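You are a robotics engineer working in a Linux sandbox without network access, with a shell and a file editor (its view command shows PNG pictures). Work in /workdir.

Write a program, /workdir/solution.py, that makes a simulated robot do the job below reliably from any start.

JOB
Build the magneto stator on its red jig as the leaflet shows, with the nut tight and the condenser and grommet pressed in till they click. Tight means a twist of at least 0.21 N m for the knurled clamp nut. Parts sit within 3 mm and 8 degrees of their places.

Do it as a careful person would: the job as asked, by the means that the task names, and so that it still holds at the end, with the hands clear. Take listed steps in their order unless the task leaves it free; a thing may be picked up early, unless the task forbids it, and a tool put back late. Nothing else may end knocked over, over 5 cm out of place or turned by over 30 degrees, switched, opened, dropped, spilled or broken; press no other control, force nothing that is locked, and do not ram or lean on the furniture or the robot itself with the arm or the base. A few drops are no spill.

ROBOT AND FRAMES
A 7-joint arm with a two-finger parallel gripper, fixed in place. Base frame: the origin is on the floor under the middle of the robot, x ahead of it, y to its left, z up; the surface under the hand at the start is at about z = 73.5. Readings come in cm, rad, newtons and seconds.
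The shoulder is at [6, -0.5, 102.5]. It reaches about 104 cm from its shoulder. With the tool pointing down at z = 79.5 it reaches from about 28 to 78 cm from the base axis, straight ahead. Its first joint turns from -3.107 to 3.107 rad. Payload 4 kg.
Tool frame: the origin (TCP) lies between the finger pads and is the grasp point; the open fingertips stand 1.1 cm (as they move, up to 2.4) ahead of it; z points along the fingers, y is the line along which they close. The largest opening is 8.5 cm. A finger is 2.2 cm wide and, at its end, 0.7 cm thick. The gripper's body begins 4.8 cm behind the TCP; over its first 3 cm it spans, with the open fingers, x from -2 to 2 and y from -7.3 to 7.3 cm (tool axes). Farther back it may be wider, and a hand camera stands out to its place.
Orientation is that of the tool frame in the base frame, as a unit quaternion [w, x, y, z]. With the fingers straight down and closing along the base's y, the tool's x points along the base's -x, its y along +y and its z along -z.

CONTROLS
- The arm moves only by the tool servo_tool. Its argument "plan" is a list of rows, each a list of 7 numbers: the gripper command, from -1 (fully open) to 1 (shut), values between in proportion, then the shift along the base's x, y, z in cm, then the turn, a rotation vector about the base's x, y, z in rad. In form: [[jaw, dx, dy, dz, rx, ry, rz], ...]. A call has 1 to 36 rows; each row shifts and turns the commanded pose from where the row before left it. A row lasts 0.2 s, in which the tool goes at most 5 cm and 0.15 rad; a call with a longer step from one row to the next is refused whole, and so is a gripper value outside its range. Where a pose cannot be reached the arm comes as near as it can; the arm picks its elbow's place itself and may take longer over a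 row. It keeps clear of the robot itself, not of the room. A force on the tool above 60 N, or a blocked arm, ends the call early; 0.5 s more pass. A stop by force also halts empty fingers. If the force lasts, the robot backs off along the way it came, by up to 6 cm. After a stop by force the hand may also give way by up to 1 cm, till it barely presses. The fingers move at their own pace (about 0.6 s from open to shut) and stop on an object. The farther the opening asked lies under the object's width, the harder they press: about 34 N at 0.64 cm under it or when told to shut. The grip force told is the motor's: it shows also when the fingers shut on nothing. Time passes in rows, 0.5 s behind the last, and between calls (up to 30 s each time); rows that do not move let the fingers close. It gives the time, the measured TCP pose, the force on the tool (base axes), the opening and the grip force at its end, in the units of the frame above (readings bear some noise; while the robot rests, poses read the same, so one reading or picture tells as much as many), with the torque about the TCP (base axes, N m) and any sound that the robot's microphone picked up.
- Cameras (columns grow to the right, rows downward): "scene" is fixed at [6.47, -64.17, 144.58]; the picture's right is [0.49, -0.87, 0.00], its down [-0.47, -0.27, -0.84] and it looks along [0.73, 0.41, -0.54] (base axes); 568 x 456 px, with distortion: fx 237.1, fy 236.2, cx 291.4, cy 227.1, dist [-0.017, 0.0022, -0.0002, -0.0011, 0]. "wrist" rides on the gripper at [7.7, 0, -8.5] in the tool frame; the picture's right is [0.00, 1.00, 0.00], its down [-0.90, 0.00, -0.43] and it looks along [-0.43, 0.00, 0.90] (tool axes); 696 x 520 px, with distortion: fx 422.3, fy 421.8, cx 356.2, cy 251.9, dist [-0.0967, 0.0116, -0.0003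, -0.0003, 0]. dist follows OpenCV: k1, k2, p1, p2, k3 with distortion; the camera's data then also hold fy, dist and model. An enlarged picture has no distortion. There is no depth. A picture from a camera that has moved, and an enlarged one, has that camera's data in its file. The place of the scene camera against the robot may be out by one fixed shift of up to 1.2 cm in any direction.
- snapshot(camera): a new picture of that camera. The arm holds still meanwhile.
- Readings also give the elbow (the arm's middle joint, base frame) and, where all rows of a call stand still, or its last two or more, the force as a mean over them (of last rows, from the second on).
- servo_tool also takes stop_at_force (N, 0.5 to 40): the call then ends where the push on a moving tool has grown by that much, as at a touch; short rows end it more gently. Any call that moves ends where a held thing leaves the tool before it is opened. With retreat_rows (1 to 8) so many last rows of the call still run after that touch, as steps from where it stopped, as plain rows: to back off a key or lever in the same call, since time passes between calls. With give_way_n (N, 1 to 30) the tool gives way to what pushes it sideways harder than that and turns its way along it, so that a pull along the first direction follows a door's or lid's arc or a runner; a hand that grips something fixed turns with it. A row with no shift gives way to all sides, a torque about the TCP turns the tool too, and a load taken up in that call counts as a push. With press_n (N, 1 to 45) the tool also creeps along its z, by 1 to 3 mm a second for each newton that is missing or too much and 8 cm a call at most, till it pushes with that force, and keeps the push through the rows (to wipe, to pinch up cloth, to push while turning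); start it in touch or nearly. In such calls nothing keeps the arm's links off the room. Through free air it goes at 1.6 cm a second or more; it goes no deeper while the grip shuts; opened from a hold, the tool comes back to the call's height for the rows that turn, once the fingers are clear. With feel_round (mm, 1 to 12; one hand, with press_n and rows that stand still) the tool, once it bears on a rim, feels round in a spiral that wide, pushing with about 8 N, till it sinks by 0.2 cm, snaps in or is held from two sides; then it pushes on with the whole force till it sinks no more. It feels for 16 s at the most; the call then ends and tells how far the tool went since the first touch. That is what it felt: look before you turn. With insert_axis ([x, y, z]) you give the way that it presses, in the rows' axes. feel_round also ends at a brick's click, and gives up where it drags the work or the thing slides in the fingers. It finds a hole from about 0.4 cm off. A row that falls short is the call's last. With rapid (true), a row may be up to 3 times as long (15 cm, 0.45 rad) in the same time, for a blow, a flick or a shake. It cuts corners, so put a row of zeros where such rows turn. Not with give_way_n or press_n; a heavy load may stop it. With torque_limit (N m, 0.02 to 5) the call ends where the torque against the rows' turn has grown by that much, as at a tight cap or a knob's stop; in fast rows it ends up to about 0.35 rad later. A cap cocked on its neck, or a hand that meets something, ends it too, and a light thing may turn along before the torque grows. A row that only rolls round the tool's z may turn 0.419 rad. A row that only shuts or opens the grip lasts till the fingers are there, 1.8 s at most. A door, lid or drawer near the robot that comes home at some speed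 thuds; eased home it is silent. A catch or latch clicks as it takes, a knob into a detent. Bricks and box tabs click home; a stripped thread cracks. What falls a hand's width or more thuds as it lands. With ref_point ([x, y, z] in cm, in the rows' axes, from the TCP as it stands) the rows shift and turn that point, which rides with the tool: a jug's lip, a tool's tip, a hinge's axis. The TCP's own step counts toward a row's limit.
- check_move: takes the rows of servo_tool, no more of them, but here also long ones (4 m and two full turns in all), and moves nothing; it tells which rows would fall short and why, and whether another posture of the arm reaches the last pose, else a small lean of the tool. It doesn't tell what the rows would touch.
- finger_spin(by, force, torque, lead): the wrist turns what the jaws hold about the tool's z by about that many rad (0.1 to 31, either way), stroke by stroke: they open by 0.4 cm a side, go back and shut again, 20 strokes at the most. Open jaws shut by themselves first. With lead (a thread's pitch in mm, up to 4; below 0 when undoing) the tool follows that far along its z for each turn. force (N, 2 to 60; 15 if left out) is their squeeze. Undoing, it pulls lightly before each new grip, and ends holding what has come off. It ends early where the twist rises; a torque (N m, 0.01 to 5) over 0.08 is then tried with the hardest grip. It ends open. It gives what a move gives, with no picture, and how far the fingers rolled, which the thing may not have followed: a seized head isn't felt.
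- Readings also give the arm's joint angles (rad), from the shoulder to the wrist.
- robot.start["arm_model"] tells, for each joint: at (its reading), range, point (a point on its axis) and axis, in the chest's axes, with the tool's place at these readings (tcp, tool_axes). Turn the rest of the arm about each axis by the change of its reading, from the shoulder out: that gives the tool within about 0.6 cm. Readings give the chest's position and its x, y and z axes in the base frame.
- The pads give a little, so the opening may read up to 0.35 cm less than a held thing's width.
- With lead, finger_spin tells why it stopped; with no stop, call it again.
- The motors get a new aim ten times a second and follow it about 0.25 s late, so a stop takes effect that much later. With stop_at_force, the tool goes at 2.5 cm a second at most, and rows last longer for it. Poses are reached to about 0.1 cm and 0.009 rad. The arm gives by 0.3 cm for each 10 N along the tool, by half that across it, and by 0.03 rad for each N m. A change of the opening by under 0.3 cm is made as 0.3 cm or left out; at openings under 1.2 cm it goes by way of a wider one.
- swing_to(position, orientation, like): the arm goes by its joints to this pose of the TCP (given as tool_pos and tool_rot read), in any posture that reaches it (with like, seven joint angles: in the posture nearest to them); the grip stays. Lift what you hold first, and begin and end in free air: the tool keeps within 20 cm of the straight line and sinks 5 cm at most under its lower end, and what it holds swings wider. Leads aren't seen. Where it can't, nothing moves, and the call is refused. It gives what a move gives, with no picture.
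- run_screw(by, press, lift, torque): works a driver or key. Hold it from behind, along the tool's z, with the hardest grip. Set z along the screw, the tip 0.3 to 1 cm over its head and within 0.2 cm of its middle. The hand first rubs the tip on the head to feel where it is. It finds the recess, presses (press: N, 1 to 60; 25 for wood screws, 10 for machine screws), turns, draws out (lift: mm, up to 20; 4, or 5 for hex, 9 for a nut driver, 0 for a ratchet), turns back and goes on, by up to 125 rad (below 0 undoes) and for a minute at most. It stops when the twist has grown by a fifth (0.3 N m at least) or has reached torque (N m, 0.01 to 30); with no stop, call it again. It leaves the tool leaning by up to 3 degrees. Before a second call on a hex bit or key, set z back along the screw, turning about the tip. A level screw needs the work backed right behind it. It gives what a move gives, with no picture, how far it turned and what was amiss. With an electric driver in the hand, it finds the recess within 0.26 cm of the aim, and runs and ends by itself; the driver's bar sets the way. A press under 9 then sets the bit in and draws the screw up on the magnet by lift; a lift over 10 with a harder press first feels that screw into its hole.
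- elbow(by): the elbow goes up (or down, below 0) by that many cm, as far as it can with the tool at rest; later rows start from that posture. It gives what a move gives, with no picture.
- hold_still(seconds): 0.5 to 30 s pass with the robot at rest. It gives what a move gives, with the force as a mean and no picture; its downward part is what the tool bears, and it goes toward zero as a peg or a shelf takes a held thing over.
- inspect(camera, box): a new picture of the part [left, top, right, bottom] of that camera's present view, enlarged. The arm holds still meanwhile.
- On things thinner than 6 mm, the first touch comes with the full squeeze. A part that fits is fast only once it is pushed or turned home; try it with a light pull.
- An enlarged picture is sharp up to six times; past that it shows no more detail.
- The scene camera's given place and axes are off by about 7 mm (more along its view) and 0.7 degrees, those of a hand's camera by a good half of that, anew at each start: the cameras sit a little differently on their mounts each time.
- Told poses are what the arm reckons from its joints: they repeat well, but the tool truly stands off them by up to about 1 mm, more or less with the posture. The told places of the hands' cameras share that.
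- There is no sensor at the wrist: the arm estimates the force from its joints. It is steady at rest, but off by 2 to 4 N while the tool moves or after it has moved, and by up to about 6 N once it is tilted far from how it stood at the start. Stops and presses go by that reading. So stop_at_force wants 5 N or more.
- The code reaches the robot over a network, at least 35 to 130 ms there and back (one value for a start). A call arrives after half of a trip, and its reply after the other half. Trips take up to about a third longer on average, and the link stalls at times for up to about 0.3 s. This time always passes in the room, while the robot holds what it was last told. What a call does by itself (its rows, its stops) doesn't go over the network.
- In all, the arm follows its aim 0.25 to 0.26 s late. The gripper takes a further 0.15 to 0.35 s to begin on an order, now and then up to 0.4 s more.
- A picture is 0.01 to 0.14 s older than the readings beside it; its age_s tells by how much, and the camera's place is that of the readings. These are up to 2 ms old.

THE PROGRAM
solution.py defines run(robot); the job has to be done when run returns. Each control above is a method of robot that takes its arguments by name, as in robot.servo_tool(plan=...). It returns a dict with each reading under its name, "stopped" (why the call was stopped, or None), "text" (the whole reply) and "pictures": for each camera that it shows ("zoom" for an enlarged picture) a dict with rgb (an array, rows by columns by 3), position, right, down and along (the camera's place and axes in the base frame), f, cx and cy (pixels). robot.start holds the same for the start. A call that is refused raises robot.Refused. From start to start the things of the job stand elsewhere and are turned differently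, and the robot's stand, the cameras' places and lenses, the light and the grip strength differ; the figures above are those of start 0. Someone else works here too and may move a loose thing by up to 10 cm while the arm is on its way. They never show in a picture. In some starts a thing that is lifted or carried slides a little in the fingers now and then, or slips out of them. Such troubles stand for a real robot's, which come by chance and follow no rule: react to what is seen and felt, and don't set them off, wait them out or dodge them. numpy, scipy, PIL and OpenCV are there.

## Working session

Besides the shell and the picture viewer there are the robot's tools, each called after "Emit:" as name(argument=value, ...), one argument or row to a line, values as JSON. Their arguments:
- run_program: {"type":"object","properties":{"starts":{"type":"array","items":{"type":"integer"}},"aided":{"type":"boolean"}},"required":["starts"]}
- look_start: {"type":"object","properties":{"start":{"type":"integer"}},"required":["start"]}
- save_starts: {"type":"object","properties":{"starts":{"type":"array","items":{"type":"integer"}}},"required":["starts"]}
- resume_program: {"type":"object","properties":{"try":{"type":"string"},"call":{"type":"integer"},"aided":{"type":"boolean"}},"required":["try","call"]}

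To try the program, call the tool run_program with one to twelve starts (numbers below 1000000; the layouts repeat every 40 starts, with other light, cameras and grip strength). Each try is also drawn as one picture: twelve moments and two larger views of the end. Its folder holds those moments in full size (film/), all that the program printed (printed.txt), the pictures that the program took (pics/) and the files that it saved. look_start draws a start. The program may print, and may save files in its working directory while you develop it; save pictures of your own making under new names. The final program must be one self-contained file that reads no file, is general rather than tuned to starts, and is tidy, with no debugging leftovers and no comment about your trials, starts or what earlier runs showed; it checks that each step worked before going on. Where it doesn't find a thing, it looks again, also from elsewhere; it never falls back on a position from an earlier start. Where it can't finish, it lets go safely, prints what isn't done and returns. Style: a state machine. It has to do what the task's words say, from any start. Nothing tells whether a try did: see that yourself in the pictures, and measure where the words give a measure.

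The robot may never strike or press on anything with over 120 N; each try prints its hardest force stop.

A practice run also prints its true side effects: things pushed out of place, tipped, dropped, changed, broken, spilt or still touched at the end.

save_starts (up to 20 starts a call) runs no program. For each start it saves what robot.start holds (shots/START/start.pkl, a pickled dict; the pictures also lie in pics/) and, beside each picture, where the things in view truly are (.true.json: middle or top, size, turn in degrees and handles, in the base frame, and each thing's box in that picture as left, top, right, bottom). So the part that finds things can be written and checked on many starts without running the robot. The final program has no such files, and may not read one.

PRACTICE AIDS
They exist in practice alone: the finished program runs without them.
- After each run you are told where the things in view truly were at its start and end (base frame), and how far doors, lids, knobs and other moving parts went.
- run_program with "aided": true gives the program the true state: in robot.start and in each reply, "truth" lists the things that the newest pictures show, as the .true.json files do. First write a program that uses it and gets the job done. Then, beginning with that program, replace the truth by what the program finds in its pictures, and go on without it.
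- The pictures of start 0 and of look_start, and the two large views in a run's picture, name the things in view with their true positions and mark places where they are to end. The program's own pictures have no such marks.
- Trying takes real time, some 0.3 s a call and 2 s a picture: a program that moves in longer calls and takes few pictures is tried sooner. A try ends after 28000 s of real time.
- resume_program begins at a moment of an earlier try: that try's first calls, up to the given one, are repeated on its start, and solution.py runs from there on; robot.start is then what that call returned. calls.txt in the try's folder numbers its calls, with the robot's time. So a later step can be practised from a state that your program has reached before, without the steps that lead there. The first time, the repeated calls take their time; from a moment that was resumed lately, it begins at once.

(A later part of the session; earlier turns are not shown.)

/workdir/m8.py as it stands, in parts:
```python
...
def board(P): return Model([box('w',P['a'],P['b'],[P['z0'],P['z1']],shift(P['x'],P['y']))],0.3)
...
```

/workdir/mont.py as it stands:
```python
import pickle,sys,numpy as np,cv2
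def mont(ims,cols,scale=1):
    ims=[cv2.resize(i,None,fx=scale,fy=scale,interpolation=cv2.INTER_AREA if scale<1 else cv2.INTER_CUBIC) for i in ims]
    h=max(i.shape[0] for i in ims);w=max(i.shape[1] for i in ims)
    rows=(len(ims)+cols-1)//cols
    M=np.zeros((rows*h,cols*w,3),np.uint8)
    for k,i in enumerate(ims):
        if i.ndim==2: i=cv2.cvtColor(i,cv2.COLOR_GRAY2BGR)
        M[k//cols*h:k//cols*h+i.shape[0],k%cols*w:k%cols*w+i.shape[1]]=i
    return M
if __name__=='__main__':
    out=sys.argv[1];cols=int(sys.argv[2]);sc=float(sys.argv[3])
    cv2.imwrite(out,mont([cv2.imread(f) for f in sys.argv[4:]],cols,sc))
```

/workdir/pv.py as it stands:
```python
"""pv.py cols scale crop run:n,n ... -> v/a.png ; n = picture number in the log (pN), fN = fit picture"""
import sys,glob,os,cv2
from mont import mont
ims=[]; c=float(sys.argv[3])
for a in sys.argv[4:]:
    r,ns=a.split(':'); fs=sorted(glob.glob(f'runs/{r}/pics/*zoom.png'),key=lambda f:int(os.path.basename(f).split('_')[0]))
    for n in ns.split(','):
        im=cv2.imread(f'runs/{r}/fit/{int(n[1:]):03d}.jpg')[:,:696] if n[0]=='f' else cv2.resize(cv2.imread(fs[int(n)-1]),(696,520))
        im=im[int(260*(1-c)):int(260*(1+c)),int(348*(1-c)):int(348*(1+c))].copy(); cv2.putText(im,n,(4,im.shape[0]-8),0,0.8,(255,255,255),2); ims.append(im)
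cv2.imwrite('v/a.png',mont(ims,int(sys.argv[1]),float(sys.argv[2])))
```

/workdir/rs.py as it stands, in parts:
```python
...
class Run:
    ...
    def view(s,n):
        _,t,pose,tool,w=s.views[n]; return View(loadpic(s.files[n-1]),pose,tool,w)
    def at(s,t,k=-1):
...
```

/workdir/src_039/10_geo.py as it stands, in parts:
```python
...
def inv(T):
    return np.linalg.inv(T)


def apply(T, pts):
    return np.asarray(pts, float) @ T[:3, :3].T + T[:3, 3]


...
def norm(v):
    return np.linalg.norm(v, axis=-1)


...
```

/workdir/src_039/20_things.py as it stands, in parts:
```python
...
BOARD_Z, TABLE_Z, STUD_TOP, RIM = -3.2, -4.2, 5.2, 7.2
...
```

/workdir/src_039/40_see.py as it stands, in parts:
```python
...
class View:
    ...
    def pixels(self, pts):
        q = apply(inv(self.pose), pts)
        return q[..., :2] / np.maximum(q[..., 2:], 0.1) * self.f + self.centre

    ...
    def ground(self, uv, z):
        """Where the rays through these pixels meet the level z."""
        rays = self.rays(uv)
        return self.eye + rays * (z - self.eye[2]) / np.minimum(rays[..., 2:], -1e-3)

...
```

View /workdir/v/a.png

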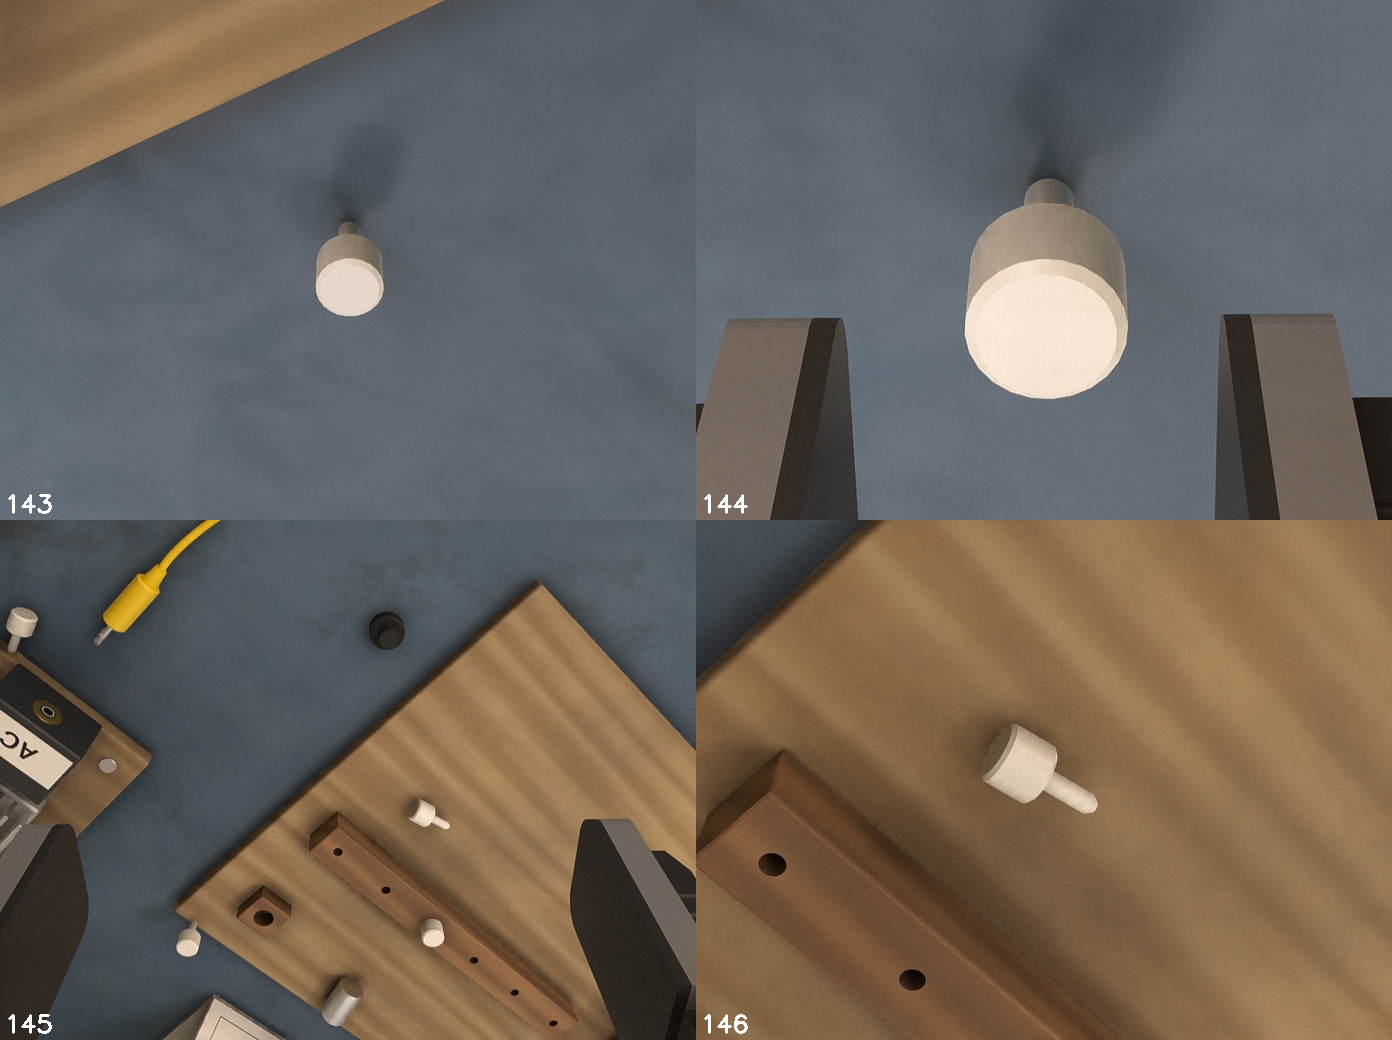

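```bash
cd /workdir && cat rs.py && cat src/50_find.py
```

```text
"""Replay of a run's state.pkl: R=Run('013_start4'); R.view(n); B,arm,S=R.at(t)"""
from dev import *
import time
KN={k.name:k for k in KINDS}
class Run:
    def __init__(s,r):
        s.r=r; d=pickle.load(open(f'runs/{r}/state.pkl','rb')); s.states=d['states']; s.views={v[0]:v for v in d['views']}
        s.files=sorted(glob.glob(f'runs/{r}/pics/*zoom.png'),key=lambda f:int(os.path.basename(f).split('_')[0])); s.start=int(r.split('start')[1])
    def view(s,n):
        _,t,pose,tool,w=s.views[n]; return View(loadpic(s.files[n-1]),pose,tool,w)
    def at(s,t,k=-1):
        S=[x for x in s.states if x['t']<=t+0.06]; S=[x for x in S if x['t']==S[-1]['t']][k]
        B=Bench.__new__(Bench); B.jig=Part(Kind('jig',JIG,[],[]),S['jig']); B.board=S.get('board',S['jig']); B.colour=S['colour']; B.leaflet=S['leaflet']
        full=leaflet_steps(B.jig); B.seats=[]; i=0
        for name,at,filled in S['seats']:
            while full[i].kind.name!=name: i+=1
            full[i].at,full[i].filled=at,filled; B.seats.append(full[i]); i+=1
        B.rack=[Seat(PEG,Seat(Kind('rack',FIXTURES,[],[]),B.jig,shift(),0),at,1.25,.7,tilt=MOST_TILT) for at in RACK_HOLES]
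        B.loose=[Part(KN[n],T) for n,T in S['loose']]; B.lumps=[Part(KN[n],T) for n,T in S['lumps']]
        class FR: start=pickle.load(open('shots/0/start.pkl','rb'))
        arm=Arm(FR); arm.pose=arm.aim=S['tool']; arm.roll=S['roll']
        S=dict(S); S['seat']=None if S['seat'] is None else B.seats[S['seat']]
        if S['part']: S['part']=next((p for p in B.loose if np.allclose(p.pose,S['part'][1])),Part(KN[S['part'][0]],S['part'][1]))
        if S['grip']: S['grip']=Grip(KN[S['grip'][0]],*S['grip'][1:])
        return B,arm,S
def desc(B,p): return '%s %s t%.0f s%.1f/%.2f'%(p.kind.name,apply(inv(B.jig.pose),p.middle).round(1),np.degrees(np.arccos(np.clip(p.pose[2,2],-1,1))),p.score,p.support)


# ---------------------------------------------------------------- finding loose parts

# A colour is (warmth, tint, light): log ratios red to blue, green to both, and brightness, each
# counted from the board's. Each stuff has a line through the colours it takes on in light and
# shade, and a spread round that line.
COLOURS = {
    'board': ([(0, 0, 0.25), (0, 0, -0.1), (-0.02, 0, -0.45), (0, 0, -0.9)], (0.045, 0.016, 0.15)),
    'table': ([(-0.76, -0.04, 0.05), (-0.74, -0.04, -0.35), (-0.68, -0.03, -0.9)], (0.055, 0.02, 0.15)),
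    'beech': ([(0.1, -0.07, 0.05), (0.2, -0.07, -0.4), (0.35, -0.06, -1.0)], (0.1, 0.03, 0.2)),
    'alu': ([(-0.46, -0.05, 0.65), (-0.46, -0.05, 0.25), (-0.35, -0.04, 0)], (0.05, 0.02, 0.15)),
    'iron': ([(-0.5, -0.06, 0.2), (-0.5, -0.06, -0.3), (-0.3, -0.04, -0.9)], (0.07, 0.02, 0.2)),
    'steel': ([(-0.45, -0.05, 0.8), (-0.45, -0.05, 0.2), (-0.38, -0.04, -0.6)], (0.12, 0.025, 0.2)),
    'white': ([(-0.42, -0.04, 0.7), (-0.38, -0.04, 0.4), (-0.32, -0.03, -0.1)], (0.09, 0.025, 0.15)),
    'black': ([(-0.45, -0.05, -0.5), (-0.42, -0.05, -1.0), (-0.35, -0.05, -1.7)], (0.16, 0.035, 0.2)),
    'red': ([(0.25, -0.3, 0), (0.45, -0.35, -0.5), (0.5, -0.35, -1.1)], (0.2, 0.08, 0.25)),
    'copper': ([(0.1, -0.11, 0.2), (0.6, -0.15, -0.4), (0.6, -0.14, -1.2)], (0.3, 0.04, 0.25)),
    'blue': ([(-1.35, -0.1, 0.1), (-1.45, -0.11, -0.3), (-1.2, -0.11, -1.1)], (0.15, 0.04, 0.2)),
    'green': ([(-0.62, 0.45, 0.1), (-0.66, 0.57, -0.3), (-0.5, 0.45, -1.1)], (0.1, 0.1, 0.2)),
    'yellow': ([(0.7, 0.32, 0.25), (0.9, 0.38, -0.1), (1.15, 0.45, -0.9)], (0.2, 0.08, 0.2)),
    'brass': ([(-0.2, 0.1, 0.7), (0.45, 0.2, 0.3), (0.55, 0.2, -0.3), (0.7, 0.25, -1.0)], (0.25, 0.07, 0.25))}
COLOURS['chrome'] = COLOURS['steel']
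STUFFS, METALS = list(COLOURS), ('alu', 'iron', 'steel')
# The most that a wrong colour counts against each stuff: chrome mirrors what lies round it.
DOUBTS = np.float32([0.5 if stuff == 'chrome' else 3 for stuff in STUFFS])
SHADES = [np.arange(-2.0, 1.9, 0.035), np.arange(-0.6, 0.9, 0.022), np.arange(-2.2, 1.1, 0.12)]


def colour_table():
    """Log odds of each stuff, against any odd colour, for each shade."""
    table = []
    for line, spread in COLOURS.values():
        knots = np.linspace(0, len(line) - 1, 10)
        bells = [np.exp(-0.5 * ((axis - np.interp(knots, range(len(line)), values)[:, None]) / s) ** 2) / s
                 for axis, values, s in zip(SHADES, np.transpose(line), spread)]
        table.append(np.log1p(np.einsum('ka,kb,kc->abc', *bells).ravel() / 4).astype(np.float16))
    return np.array(table)


ODDS = colour_table()
PART_ODDS = ODDS[STUFFS.index('alu'):].max(0)


class Evidence:
    """A view's colours, at half size, weighed against the things known to be in it."""

    def __init__(self, view, board_colour):
        self.view = view
        rgb = cv2.GaussianBlur(view.rgb.astype(np.float32), (0, 0), 1.2)[::2, ::2]
        r, g, b = np.moveaxis(np.log(rgb + 8) - np.log(board_colour + 8), 2, 0)
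        colour = np.stack([r - b, g - (r + b) / 2, (r + g + b) / 3], -1)
        colour[rgb.min(2) > 245] = COLOURS['white'][0][0]
        at = [np.round((c - axis[0]) / (axis[1] - axis[0])).astype(int)
              for c, axis in zip(np.moveaxis(colour, 2, 0), SHADES)]
        self.shade = np.ravel_multi_index(at, [len(axis) for axis in SHADES], mode='clip').astype(np.int32)
        self.known = np.maximum(self.odds('board'), self.odds('table'))
        self.open = np.pad(np.ones(np.subtract(self.shade.shape, 2), bool), 1)
        self.dismissed, self.lines = np.zeros_like(self.open), None

    def odds(self, stuff):
        return ODDS[STUFFS.index(stuff)][self.shade].astype(np.float32)

    def outline(self, pts, grow):
        """The pixels covered by the hull of these points, grown by that many cm."""
        mask = np.zeros(self.shade.shape, np.uint8)
        hull = cv2.convexHull(np.clip(self.view.pixels(pts) * 4, -1e5, 1e5).astype(np.int32))
        cv2.fillConvexPoly(mask, hull, 1, shift=3)
        cv2.polylines(mask, [hull], True, 1, int(np.clip(grow * self.view.scale(pts.mean(0)), 1, 40)), shift=3)
        return mask > 0

    def cover(self, model, pose):
        """Notes that this thing hides whatever there is to find in its pixels."""
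        for loft in model.lofts:
            verts = apply(pose, loft.verts.reshape(-1, 3))
            if model is CLUTTER:
                verts[:, 2] = verts[:, 2].min()
            self.open &= ~self.outline(verts, 0.2)

    def explain(self, model, pose, strictly=False):
        """Notes that this thing accounts for its pixels: for all, or strictly for those of its colours."""
        for loft in model.lofts:
            mask = self.outline(apply(pose, loft.verts.reshape(-1, 3)), 0.2)
            if mask.any():
                odds = self.odds(loft.stuff)
                if not strictly:
                    odds = np.maximum(odds, np.maximum(PART_ODDS[self.shade] - 0.3, 2))
                elif loft.stuff in METALS:
                    odds = np.max([self.odds(stuff) for stuff in METALS], 0)
                self.known[mask] = (odds if loft is PLATE.model.lofts[0] else np.maximum(self.known, odds))[mask]

    def trace(self, solids):
        """Maps the edges that these things lack, by strength and doubled angle: metal on metal shows only so."""
        view, scale = self.view, self.view.scale(solids[0][1][:3, 3])
        dv, du = np.gradient(np.log(view.smooth + 20), axis=(0, 1))
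        lines = ((dv - 1j * du) ** 2).sum(2)[::2, ::2]
        strange = np.uint8(self.open)
        for model, pose in solids:
            pts = apply(pose, model.pts[model.seen_edges(apply(inv(pose), view.eye))])
            for u, v in view.pixels(pts[view.clear(pts, solids, -0.1)]) / 2:
                cv2.circle(strange, (round(u), round(v)), int(0.06 * scale + 1), 0, -1)
            for loft in model.lofts:
                if loft.radius < 3 and loft.stuff not in ('alu', 'iron'):
                    strange[self.outline(apply(pose, loft.verts.reshape(-1, 3)), 0.2)] = 0
        self.lines = gaussian_filter(strange * lines / (abs(lines) + 0.003), 0.06 * scale) * 0.06 * scale

    def line_scores(self, model, turns, middles):
        """How much of the model's edges lies on the traced ones, for each of many poses."""
        if self.lines is None:
            return np.zeros(len(turns))
        some = slice(None, None, len(model.pts) // 150 + 1)
        back = turns.transpose(0, 2, 1)
        world = (model.pts[some] - model.middle) @ back + middles[:, None]
        toward = np.einsum('kij,kj->ki', back, self.view.eye - middles)
        left, right = toward @ model.left[some].T > 0, toward @ model.right[some].T > 0
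        uv = self.view.pixels(world)
        run = (self.view.pixels(world + model.along[some] * model.length[some, None] @ back) - uv) @ (1, 1j)
        lines = self.lines.ravel()[self.places(uv)] * np.conj(run) ** 2 / (abs(run) + 1e-6)
        shown = (left != right) | (left & model.sharp[some])
        return (lines.real * shown).sum(1) * some.step / self.view.scale(middles[0])

    def dismiss(self, blob):
        self.dismissed[(blob[:, 1] // 2).astype(int), (blob[:, 0] // 2).astype(int)] = True

    def places(self, uv):
        rows, columns = self.shade.shape
        return (np.clip(uv[..., 1] / 2 + 0.5, 0, rows - 1).astype(np.int32) * columns +
                np.clip(uv[..., 0] / 2 + 0.5, 0, columns - 1).astype(np.int32))

    def gain(self, stuffs, uv):
        """How much better than the known things the numbered stuffs account for those pixels."""
        at = self.places(uv)
        odds = ODDS.ravel()[stuffs * ODDS.shape[1] + self.shade.ravel()[at]]
        least = -DOUBTS[stuffs] * (1 if self.lines is None else odds < 1.5)
        return np.clip(odds - self.known.ravel()[at], least, 4) * self.open.ravel()[at]

    def blobs(self):
        """The pixels of each patch that the known things don't account for."""
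        odd = self.known < np.maximum(PART_ODDS[self.shade] - 0.5, 1.2)
        size = int(0.13 * self.view.scale(self.view.ground(self.view.size / 2, self.view.eye[2] - 28))) + 1
        if self.lines is not None:
            odd |= cv2.dilate(np.uint8(abs(self.lines) > 0.55), np.ones((2 * size, 2 * size))) > 0
        odd = (odd & self.open & ~self.dismissed).astype(np.uint8)
        odd = cv2.morphologyEx(odd, cv2.MORPH_OPEN, np.ones((size, size)))
        count, label = cv2.connectedComponents(cv2.morphologyEx(odd, cv2.MORPH_CLOSE, np.ones((size, size))))
        return [np.argwhere(label == k)[:, ::-1] * 2.0 for k in range(1, count)]


class Relief:
    """The height of the topmost surface at each place on and round the board, in cells of 1 mm.

    Where the room under the plate is to count, a second relief gives the floor of that cellar.
    """

    def __init__(self, board, solids, cellar=None):
        self.corner, self.cellar = board[:2, 3] - 60, cellar
        self.table = board[2, 3] + TABLE_Z
        self.maps = {0: np.full((1200, 1200), self.table, np.float32)}
        for model, pose in solids:
            for loft in model.lofts:
                self.add(loft, pose)
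                if model is FIXTURES and loft is model.lofts[0]:
                    for hole in (board @ RACK_HOLES)[:, :3, 3]:
                        cv2.circle(self.maps[0], tuple(map(int, self.cell(hole))), 4, hole[2], -1)

    def cell(self, pts):
        return np.clip((pts[..., :2] - self.corner) * 10 + 0.5, 0, 1199).astype(np.int32)

    def add(self, loft, pose):
        verts = apply(pose, loft.verts.reshape(-1, 3))
        low, high = self.cell(verts).min(0), self.cell(verts).max(0) + 1
        patch = self.maps[0][low[1]:high[1], low[0]:high[0]]
        mask = np.zeros(patch.shape, np.uint8)
        hull = cv2.convexHull((((verts[:, :2] - self.corner) * 10 - low) * 8).astype(np.int32))
        cv2.fillConvexPoly(mask, hull, 1, shift=3)
        x, y = (self.corner[k] + np.arange(low[k], high[k]) / 10 for k in (0, 1))
        top = np.full(patch.shape, verts[:, 2].max())
        for normal in loft.normals @ pose[:3, :3].T:
            if 0.2 < normal[2] < 0.99999:
                plane = (verts @ normal).max() - normal[0] * x - normal[1] * y[:, None]
                top = np.minimum(top, plane / normal[2])
        np.maximum(patch, top * mask, out=patch)

    def at(self, pts, grow=0.0):
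        """The greatest height within grow of each point."""
        if grow not in self.maps:
            size = (2 * round(grow * 10) + 1,) * 2
            shape = cv2.getStructuringElement(cv2.MORPH_ELLIPSE if grow < 1 else cv2.MORPH_RECT, size)
            self.maps[grow] = cv2.dilate(self.maps[0], shape)
        cell = self.cell(pts)
        return self.maps[grow][cell[..., 1], cell[..., 0]]

    def room(self, pts, grow=0.0):
        """How high each set of points keeps above everything."""
        z = pts[..., 2]
        room = z - self.at(pts, grow)
        if self.cellar:
            room = np.maximum(room, np.minimum(z - self.cellar.at(pts, grow), self.table - TABLE_Z - grow - z))
        return room.min(-1)

    def level_round(self, point, radius):
        ring = np.mgrid[-1:1:25j, -1:1:25j].reshape(2, -1).T
        return np.ptp(self.at(point[:2] + ring[norm(ring) <= 1] * radius)) < 0.1


class Finder:
    """Tells which part shows in a patch of some views, and how it lies.

    A part may reach as deep as give into the relief, which leaves out holes and gaps.
    """

    def __init__(self, evidence, relief, others, kinds, give=0.0):
        self.evidence, self.relief, self.others, self.kinds = evidence, relief, others, kinds
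        self.views, self.give = [e.view for e in evidence], give
        self.rng = np.random.default_rng(0)

    def colour_scores(self, model, turns, spots):
        """Sets the model down with each turn at each spot (x, y, depth); returns its middles and their scores."""
        pts, normals, areas, lofts = model.skin
        stuffs = np.array([STUFFS.index(loft.stuff) for loft in model.lofts])[lofts]
        back = turns.transpose(0, 2, 1).astype(np.float32)
        world = (pts - model.middle).astype(np.float32) @ back
        world[..., :2] += spots[:, None, :2]
        middles = np.c_[spots[:, :2], (self.relief.at(world) - world[..., 2]).max(1) - spots[:, 2]]
        world[..., 2] += middles[:, 2:]
        scores = 0
        for evidence in self.evidence:
            toward = np.einsum('kij,kj->ki', back, unit(evidence.view.eye - middles))
            shown = np.maximum(toward @ normals.T, 0) * areas
            scores = scores + (evidence.gain(stuffs, evidence.view.pixels(world)) * shown).sum(1)
            scores += 2 * evidence.line_scores(model, turns, middles)
        return middles, scores

    def swarm(self, model, spots, down=None):
        """The pose that suits the colours best: lying with that axis down, or in any way."""
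        count = 300 if down is not None else 900
        turns = Rotation.from_rotvec(self.rng.uniform(-PI, PI, (count, 1)) * EZ)
        if down is None:
            turns = Rotation.from_quat(self.rng.standard_normal((count, 4)))
< truncated lines 266-332 >
...eps, 0.06 * v.scale(part.middle) + 0.5) / (e.weight.sum() + 1) for e, v in sights)
                options.append((votes.max(), stepped(pose, steps[votes.argmax()])))
        return [pose for _, pose in sorted(options, key=lambda option: -option[0])[:4]]

    def lay_flat(self, part):
        """Sets a part that lies nearly flat squarely on its surface, if its edges bear that out."""
        model = part.kind.model
        down = part.pose[:3, :3] @ part.kind.rest_near(-part.pose[2, :3])[0]
        if norm(turn_between(down, -EZ)) < 0.14 / max(1, model.radius / 2):
            pose = turned(part.pose, turn_between(down, -EZ), part.middle)
            low = apply(pose, model.corners)
            low = low[low[:, 2] < low[:, 2].min() + 0.02]
            drop = min(low[:, 2] - self.relief.at(low), key=abs)
            pose = moved(pose, -EZ * drop * (abs(drop) < 0.5))
            held = trust(pose, frame(part.middle), (0.15, 0.15, 0.005), (0.001, 0.001, 0.05))
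            fit = Fit(self.views, model, pose, 0.25, self.others, held)
            if fit.support > part.support - 0.25:
                part.pose = fit.pose

    def suspects(self, evidence, blob, area):
        """The kinds whose colours and size would suit a good part of the patch."""
        odds = ODDS[:, evidence.shade[(blob[:, 1] // 2).astype(int), (blob[:, 0] // 2).astype(int)]]
        likely = (odds > 1.5) & (odds > odds.max(0) - 2.5)
        likely[STUFFS.index('chrome')] |= likely[STUFFS.index('red')]
        shares = [likely[STUFFS.index(kind.body.stuff)].mean() for kind in self.kinds]
        return [kind for kind, share in zip(self.kinds, shares)
                if share > 0.06 and share * area > (0.3 if kind.is_wide else 0.08) * kind.model.radius ** 2]

    def identify(self, evidence, blob, level):
        """The part that shows in this patch of one of the views, with the kinds it might also be."""
        view = evidence.view
        uv = blob[self.rng.integers(len(blob), size=200)]
        uv += (blob.mean(0) - uv) * self.rng.random((200, 1))
        under = self.relief.at(view.ground(uv, level))
        spots = view.ground(uv, under[:, None] + self.rng.uniform(0.3, 1.4, (200, 1)))
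        area = len(blob) * (2 / view.scale(spots.mean(0))) ** 2
        free = [None] * (1 if self.relief.level_round(spots.mean(0), 2.5) else 2)
        guesses = [(kind, *self.swarm(kind.model, spots[:, :2], down))
                   for kind in self.suspects(evidence, blob, area)
                   for down in [axis for axis, _ in kind.rests] + free]
        guesses.sort(key=lambda guess: -guess[2])
        parts = [self.polish(kind, pose) for kind, pose, score in guesses[:8] if score > 0.5 * guesses[0][2]]
        if not parts:
            return None
        best = max(parts, key=lambda part: part.score)
        if best.kind in (NUT, PEG, TERMINAL, PICKUP, GROMMET, CONDENSER):
            for turn in HALF_TURNS[:1 if best.kind.is_round else 2]:
                parts.append(self.polish(best.kind, best.pose @ turned(np.eye(4), turn, best.kind.body.middle)))
        best = max(parts, key=lambda part: part.score)
        if not best.kind.is_wide and best.support < 0.8 and best.score > best.kind.model.radius ** 2:
            parts += [self.polish(best.kind, pose) for pose in self.other_ways(best)]
            parts += [self.polish(part.kind, part.pose) for part in sorted(parts, key=lambda part: -part.score)[:3]]
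        best = max(parts, key=lambda part: part.score)
        best.rivals, best.views = {guess[0] for guess in guesses}, len(self.views)
        return best


class Bench:
    """What is known of the bench: the fixed things, the seats and the loose parts.

    The board's frame is the jig's as it was first found; the jig itself may slide on the board.
    """

    def __init__(self, jig, views):
        self.board, self.jig = jig, Part(Kind('jig', JIG, [], []), jig)
        self.seats, self.loose, self.lumps = leaflet_steps(self.jig), [], []
        self.leaflet = jig @ shift(19, -1, TABLE_Z)
        rack = Part(Kind('rack', FIXTURES, [], []), jig)
        self.rack = [Seat(PEG, rack, at, 1.25, 0.7, tilt=MOST_TILT) for at in RACK_HOLES]
        pts = apply(jig, [(x, y, BOARD_Z) for x in range(-10, 14) for y in range(-10, 11)
                          if max(abs(x), abs(y)) > 7])
        self.colour = np.median(np.vstack([
            sample(v.rgb, v.pixels(pts)[None])[0][v.clear(pts, [self.jig.solid, *v.fingers()], 0.3)]
            for v in views]), 0)

    def find_leaflet(self, views):
        held = trust(self.leaflet, self.leaflet, (1, 1.5, 0.01), (0.001, 0.001, 0.03))
        fits = [Fit(views, LEAFLET, self.leaflet @ shift(0, y), 2.0, held=held) for y in (-5, -2.5, 0, 2.5, 5)]
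        self.leaflet = max(fits, key=lambda fit: fit.support).pose

    def stopovers(self, kind):
        """The free holes of the rack, in which a peg can be stood up to be gripped anew."""
        return [hole for hole in self.rack if hole.kind is kind
                and all(norm(part.middle - hole.middle) > 1.5 for part in self.loose)]

    def standing(self, but=None):
        """The (model, pose) pairs of the board and all that is built on it."""
        parts = [self.jig] + [seat for seat in self.seats if seat.filled]
        return [(BOARD, self.board), (FIXTURES, self.board)] + [p.solid for p in parts if p is not but]

    def lacks(self, kind):
        """How many more parts of the kind are needed than have been found."""
        return (sum(seat.kind is kind and not seat.filled for seat in self.seats) -
                sum(part.kind is kind for part in self.loose))

    def aloft(self, point):
        """Whether the point lies above the plate, once that is on the jig."""
        x, y, z = apply(inv(self.jig.pose), point)
        return self.seats[0].filled and z > 0 and math.hypot(x, y) < RIM + 1

    def way_out(self, part):
        """The level shift that would bring the part out from under the plate."""
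        centre = self.jig.pose[:3, 3]
        out = unit((part.middle - centre) * (1, 1, 0))
        under = RIM + 0.2 - ((apply(part.pose, part.kind.model.corners) - centre) @ out).min()
        return out * max(under, 0) * (self.seats[0].filled and part.middle[2] < centre[2])

    def relief(self, but=None):
        """The heights of everything that the hand has to keep clear of."""
        standing = self.standing()
        rest = [part.solid for part in self.loose + self.lumps if part is not but]
        rest += [(CLUTTER, self.board), (LEAFLET_STAND, self.leaflet)]
        cellar = Relief(self.board, standing[:3] + rest) if but and self.way_out(but).any() else None
        relief = Relief(self.board, standing + rest, cellar)
        if but and but.kind.is_wide:
            for loft in but.kind.model.lofts:
                if loft is not but.kind.body:
                    relief.add(loft, but.pose)
        return relief

    def evidence(self, view):
        """The view's colours, without what the leaflet, the clutter and the fingers hide."""
        evidence = Evidence(view, self.colour)
        for solid in [(LEAFLET, self.leaflet), (CLUTTER, self.board), *view.fingers()]:
            evidence.cover(*solid)
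        return evidence

    def study(self, views, point, radius, afresh=True):
        """Finds the loose parts that lie on the bench within the radius round the point; returns them."""
        def near(places):
            x, y, _ = np.moveaxis(apply(inv(self.leaflet), places), -1, 0)
            return (norm((places - point)[..., :2]) < radius) & ((x < 1) | (abs(y) > 23))

        def elsewhere(parts):
            return [part for part in parts if not near(part.middle) or self.aloft(part.middle)]

        def accept(part):
            if not (part and part.support > 0.5 and part.score > 2 * part.kind.model.radius ** 2):
                return False
            finder.lay_flat(part)
            self.loose = [other for other in self.loose if not part.takes_in(other.middle)] + [part]
            found.append(part)
            finder.others = finder.others + [part.solid]
            for each in evidence:
                each.explain(*part.solid)
            return True

        earlier = self.loose
        self.loose, self.lumps = elsewhere(earlier) if afresh else earlier, elsewhere(self.lumps)
        evidence, standing = [self.evidence(view) for view in views], self.standing()
        loose, level, found = [part.solid for part in self.loose], self.board[2, 3] + BOARD_Z + 0.5, []
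        for e in evidence:
            for solid in [self.jig.solid, *loose]:
                e.explain(*solid)
            e.explain(*standing[1], strictly=True)
            for solid in standing[3:]:
                e.cover(*solid)
        finder = Finder(evidence, Relief(self.board, standing[:3]), standing[1:] + loose, KINDS)
        for e in evidence:
            for _ in range(20):
                blobs = [(blob, e.view.ground(blob, level)) for blob in e.blobs()]
                blobs = [blob for blob, at in blobs if near(at).mean() > 0.25
                         and len(blob) * (2 / e.view.scale(at.mean(0))) ** 2 > 0.45]
                if not blobs:
                    break
                blob = max(blobs, key=len)
                part = finder.identify(e, blob, level)
                if not accept(part):
                    e.dismiss(blob)
                    if part and part.score > 3:
                        self.lumps.append(part)
        for part in earlier:
            if not any(other is part or other.takes_in(part.middle) for other in self.loose):
                accept(finder.polish(part.kind, part.pose))
        return found

    def on_top(self, views, room, heap=()):
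        """Missing parts that may rest on the stator, or on a heap of loose parts; the likeliest comes last."""
        evidence, solids = [self.evidence(view) for view in views], self.standing() + [part.solid for part in heap]
        for e in evidence:
            for solid in solids[1:]:
                e.explain(*solid, strictly=True)
            e.open &= e.outline(room, 0)
            for part in self.loose:
                if part not in heap:
                    e.explain(*part.solid)
            if not heap:
                e.trace(solids[2:])
        kinds = [kind for kind in KINDS if self.lacks(kind) > 0]
        finder = Finder(evidence, Relief(self.board, solids), solids[1:], kinds, 0.9 if heap else 0)
        parts = [finder.identify(e, blob, room[:, 2].min() + 1.5)
                 for e in evidence for blob in sorted(e.blobs(), key=len)[-5:]]
        parts = [part for part in parts if part and part.support > 0.6
                 and part.score > (3.5 if heap else 2.5) * part.kind.model.radius ** 2]
        for part in parts:
            finder.lay_flat(part)
        return sorted(parts, key=lambda part: part.score)

    def study_stator(self, views):
        """Finds a missing part that lies loose on top of the stator; returns it in a list."""
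        self.loose = [part for part in self.loose if not self.aloft(part.middle)]
        parts = self.on_top(views, apply(self.jig.pose, ROOM_ALOFT))
        found = [part for part in parts if self.aloft(part.middle)][-1:]
        self.loose += found
        return found

    def study_closely(self, views, point, radius, kind):
        """Like study; if a part of that kind is missing then, it is sought on top of those found."""
        heap = self.study(views, point, radius)
        if not heap or self.lacks(kind) < 1 or any(part.kind is kind for part in heap):
            return heap
        room = np.vstack([apply(frame(part.middle - EZ), ROOM_ALOFT * (0.45, 0.45, 1.2)) for part in heap])
        parts = self.on_top(views, room, heap)
        found = [part for part in parts if part.kind is kind and not self.aloft(part.middle)][-1:]
        self.loose += found
        return heap + found

    def seated(self, views, seat):
        """The part as it shows in its seat or on the way into it, or None."""
        model, others = seat.kind.model, self.standing(seat)[2:]
        along = abs(seat.own_way)
        best = None
        for short in np.arange(0, seat.run, 0.5):
            pose = moved(seat.pose, -seat.way * short)
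            held = trust(pose, pose @ frame(model.middle), 0.05 + 0.2 * along, (0.025, 0.025, 0.03))
            fit = Fit(views, model, pose, 0.4, others, held)
            best = fit if best is None or fit.support > best.support + 0.05 else best
            if best.support > 0.8:
                break
        part = Part(seat.kind, best.pose)
        fits = seat.aside(part) < 0.25 and part.miss(seat.pose)[1] < 0.12 and seat.short(part) > -0.3
        return part if fits and best.support > 0.55 else None

    def refit(self, views, carrier, others):
        """Draws a part that carries seats onto the views; returns whether it shows in them.

        Once clamped, the core takes the jig and all the rest along.
        """
        model, pose, others = carrier.kind.model, carrier.pose, others + self.standing(carrier)[2:]
        swing = 0.003 if carrier is self.jig else 0.015
        fit = Fit(views, model, pose, 0.3, others, trust(pose, pose, (0.06, 0.06, 0.01), (0.001, 0.001, swing)))
        if fit.support < 0.85:
            far = Fit(views, model, pose, 0.9, others, trust(pose, pose, (0.3, 0.3, 0.01), (0.001, 0.001, 4 * swing)))
            fit = far if far.support > fit.support + 0.1 else fit
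        if fit.seen < 8 * len(views) or fit.support < 0.5:
            return False
        if carrier.kind is CORE and any(seat.locked for seat in self.seats):
            self.jig.pose = fit.pose @ inv(carrier.at)
        else:
            carrier.pose = fit.pose
        return True

    def find_shifted_jig(self, views, others):
        """Seeks the jig, or the plate on it, all round its place; returns whether it has been shifted."""
        top = self.seats[0] if self.seats[0].filled or self.seats[0].tried else self.jig
        home, solids = top.pose, self.standing(top)[2:]

        def fit_from(pose, reach):
            riders = [(model, pose @ inv(home) @ at) for model, at in solids]
            held = trust(pose, pose, (reach / 2, reach / 2, 0.01), (0.001, 0.001, 0.05))
            return Fit(views, top.kind.model, pose, reach, others + riders, held)

        def best_of(poses, reach):
            return max((fit_from(pose, reach) for pose in poses), key=lambda fit: fit.seen * (fit.support - 0.3))

        if fit_from(home, 0.3).support > 0.8:
            return False
        rough = best_of([home @ shift(x, y) for x, y in product(range(-9, 10, 3), repeat=2)], 2.0)
        fit = fit_from(best_of([rough.pose @ rot_z(0.12 * k) for k in range(-4, 5)], 0.6).pose, 0.3)
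        off, askew = gap(fit.pose, home)
        shifted = fit.support > 0.7 and fit.seen > 20 * len(views) and (off > 0.25 or askew > 0.03)
        if shifted:
            self.jig.pose = fit.pose @ inv(home) @ self.jig.pose
        return shifted
```

```bash
cd /workdir && grep -n -A14 '^CLUTTER' src/20_things.py; cat > r1.py <<'E'
from rs import *
R=Run('040_start125'); B,arm,S=R.at(1052.0)
v=R.view(145)
print(v.size)
sc=v.size[0]/696
for z in (TABLE_Z+2.3, TABLE_Z+3.3, TABLE_Z+4.3):
    p=v.ground(np.array([21,102])*sc, B.board[2,3]+z)
    print(z, apply(inv(B.board),p).round(1))
# pictures that show the spot
p=v.ground(np.array([21,102])*sc, B.board[2,3]+TABLE_Z+2.6)
out=[]
for n in sorted(R.views):
    try:
        _,t,pose,tool,w=R.views[n]
        if norm(pose[:3,3]-p)>50: continue
        vv=R.view(n); uv=vv.pixels(p)
        if (uv>10).all() and (uv<vv.size-10).all() and (p-vv.eye)@pose[:3,2]>0: out.append((n,round(t),(uv/vv.size*(696,520)).round().tolist()))
    except Exception as e: print(n,e); break
print(out)
E
python3 r1.py
```

```text
43:CLUTTER = Model([box(None, 30, 22, [TABLE_Z, -2.8], shift(22.5, -49.2)),
44-                 box(None, 28, 20, [TABLE_Z, 3], shift(22.5, -50.5)),
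45-                 box(None, 12, 21, [TABLE_Z, 22], shift(32, -49.5)),
46-                 box(None, 24, 18, [TABLE_Z, -2], shift(-4, -51)),
47-                 box(None, 28, 21, [TABLE_Z, 8], shift(1, 48.5))], 30)
48-
49-# The leaflet's frame: on the table, in the middle of its lower edge; it leans back along x.
50-LEAFLET = Model([box('paper', 0.02, 42, [0, 30], shift(z=0.33) @ rot_y(0.52))], 0.4)
51-LEAFLET_STAND = Model([box('paper', 20, 42.4, [-0.2, 30.2], shift(-0.15, 0, 0.33) @ rot_y(0.52) @ shift(10))], 9)
52-
53-
54-def plate_model():
55-    pins = [shift(-6.12, y) for y in (-0.6, 0.6)] + [shift(6.12, y) for y in (-0.9, 0.9)]
56-    holes = [hex_hole(0.3, False), disc(None, 0.37, [0, 0.3], shift(-2.8)),
57-             disc(None, 0.53, [0, 0.3], GROMMET_SEAT, edged=False)]
[696 517]
-1.9000000000000004 [  6.2 -47.9  -1.9]
-0.9000000000000004 [  5.6 -47.8  -0.9]
0.09999999999999964 [  5.  -47.7   0.1]
[(45, 226, [520.0, 438.0]), (145, 1052, [21.0, 103.0]), (176, 1247, [186.0, 471.0]), (279, 1672, [31.0, 150.0]), (280, 1674, [384.0, 325.0]), (326, 1882, [98.0, 469.0]), (328, 1887, [22.0, 187.0]), (329, 1890, [400.0, 305.0])]
```

```bash
cd /workdir && python3 pv.py 2 1 1 040_start125:45,176,280,329
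```

```text
(no output)
```

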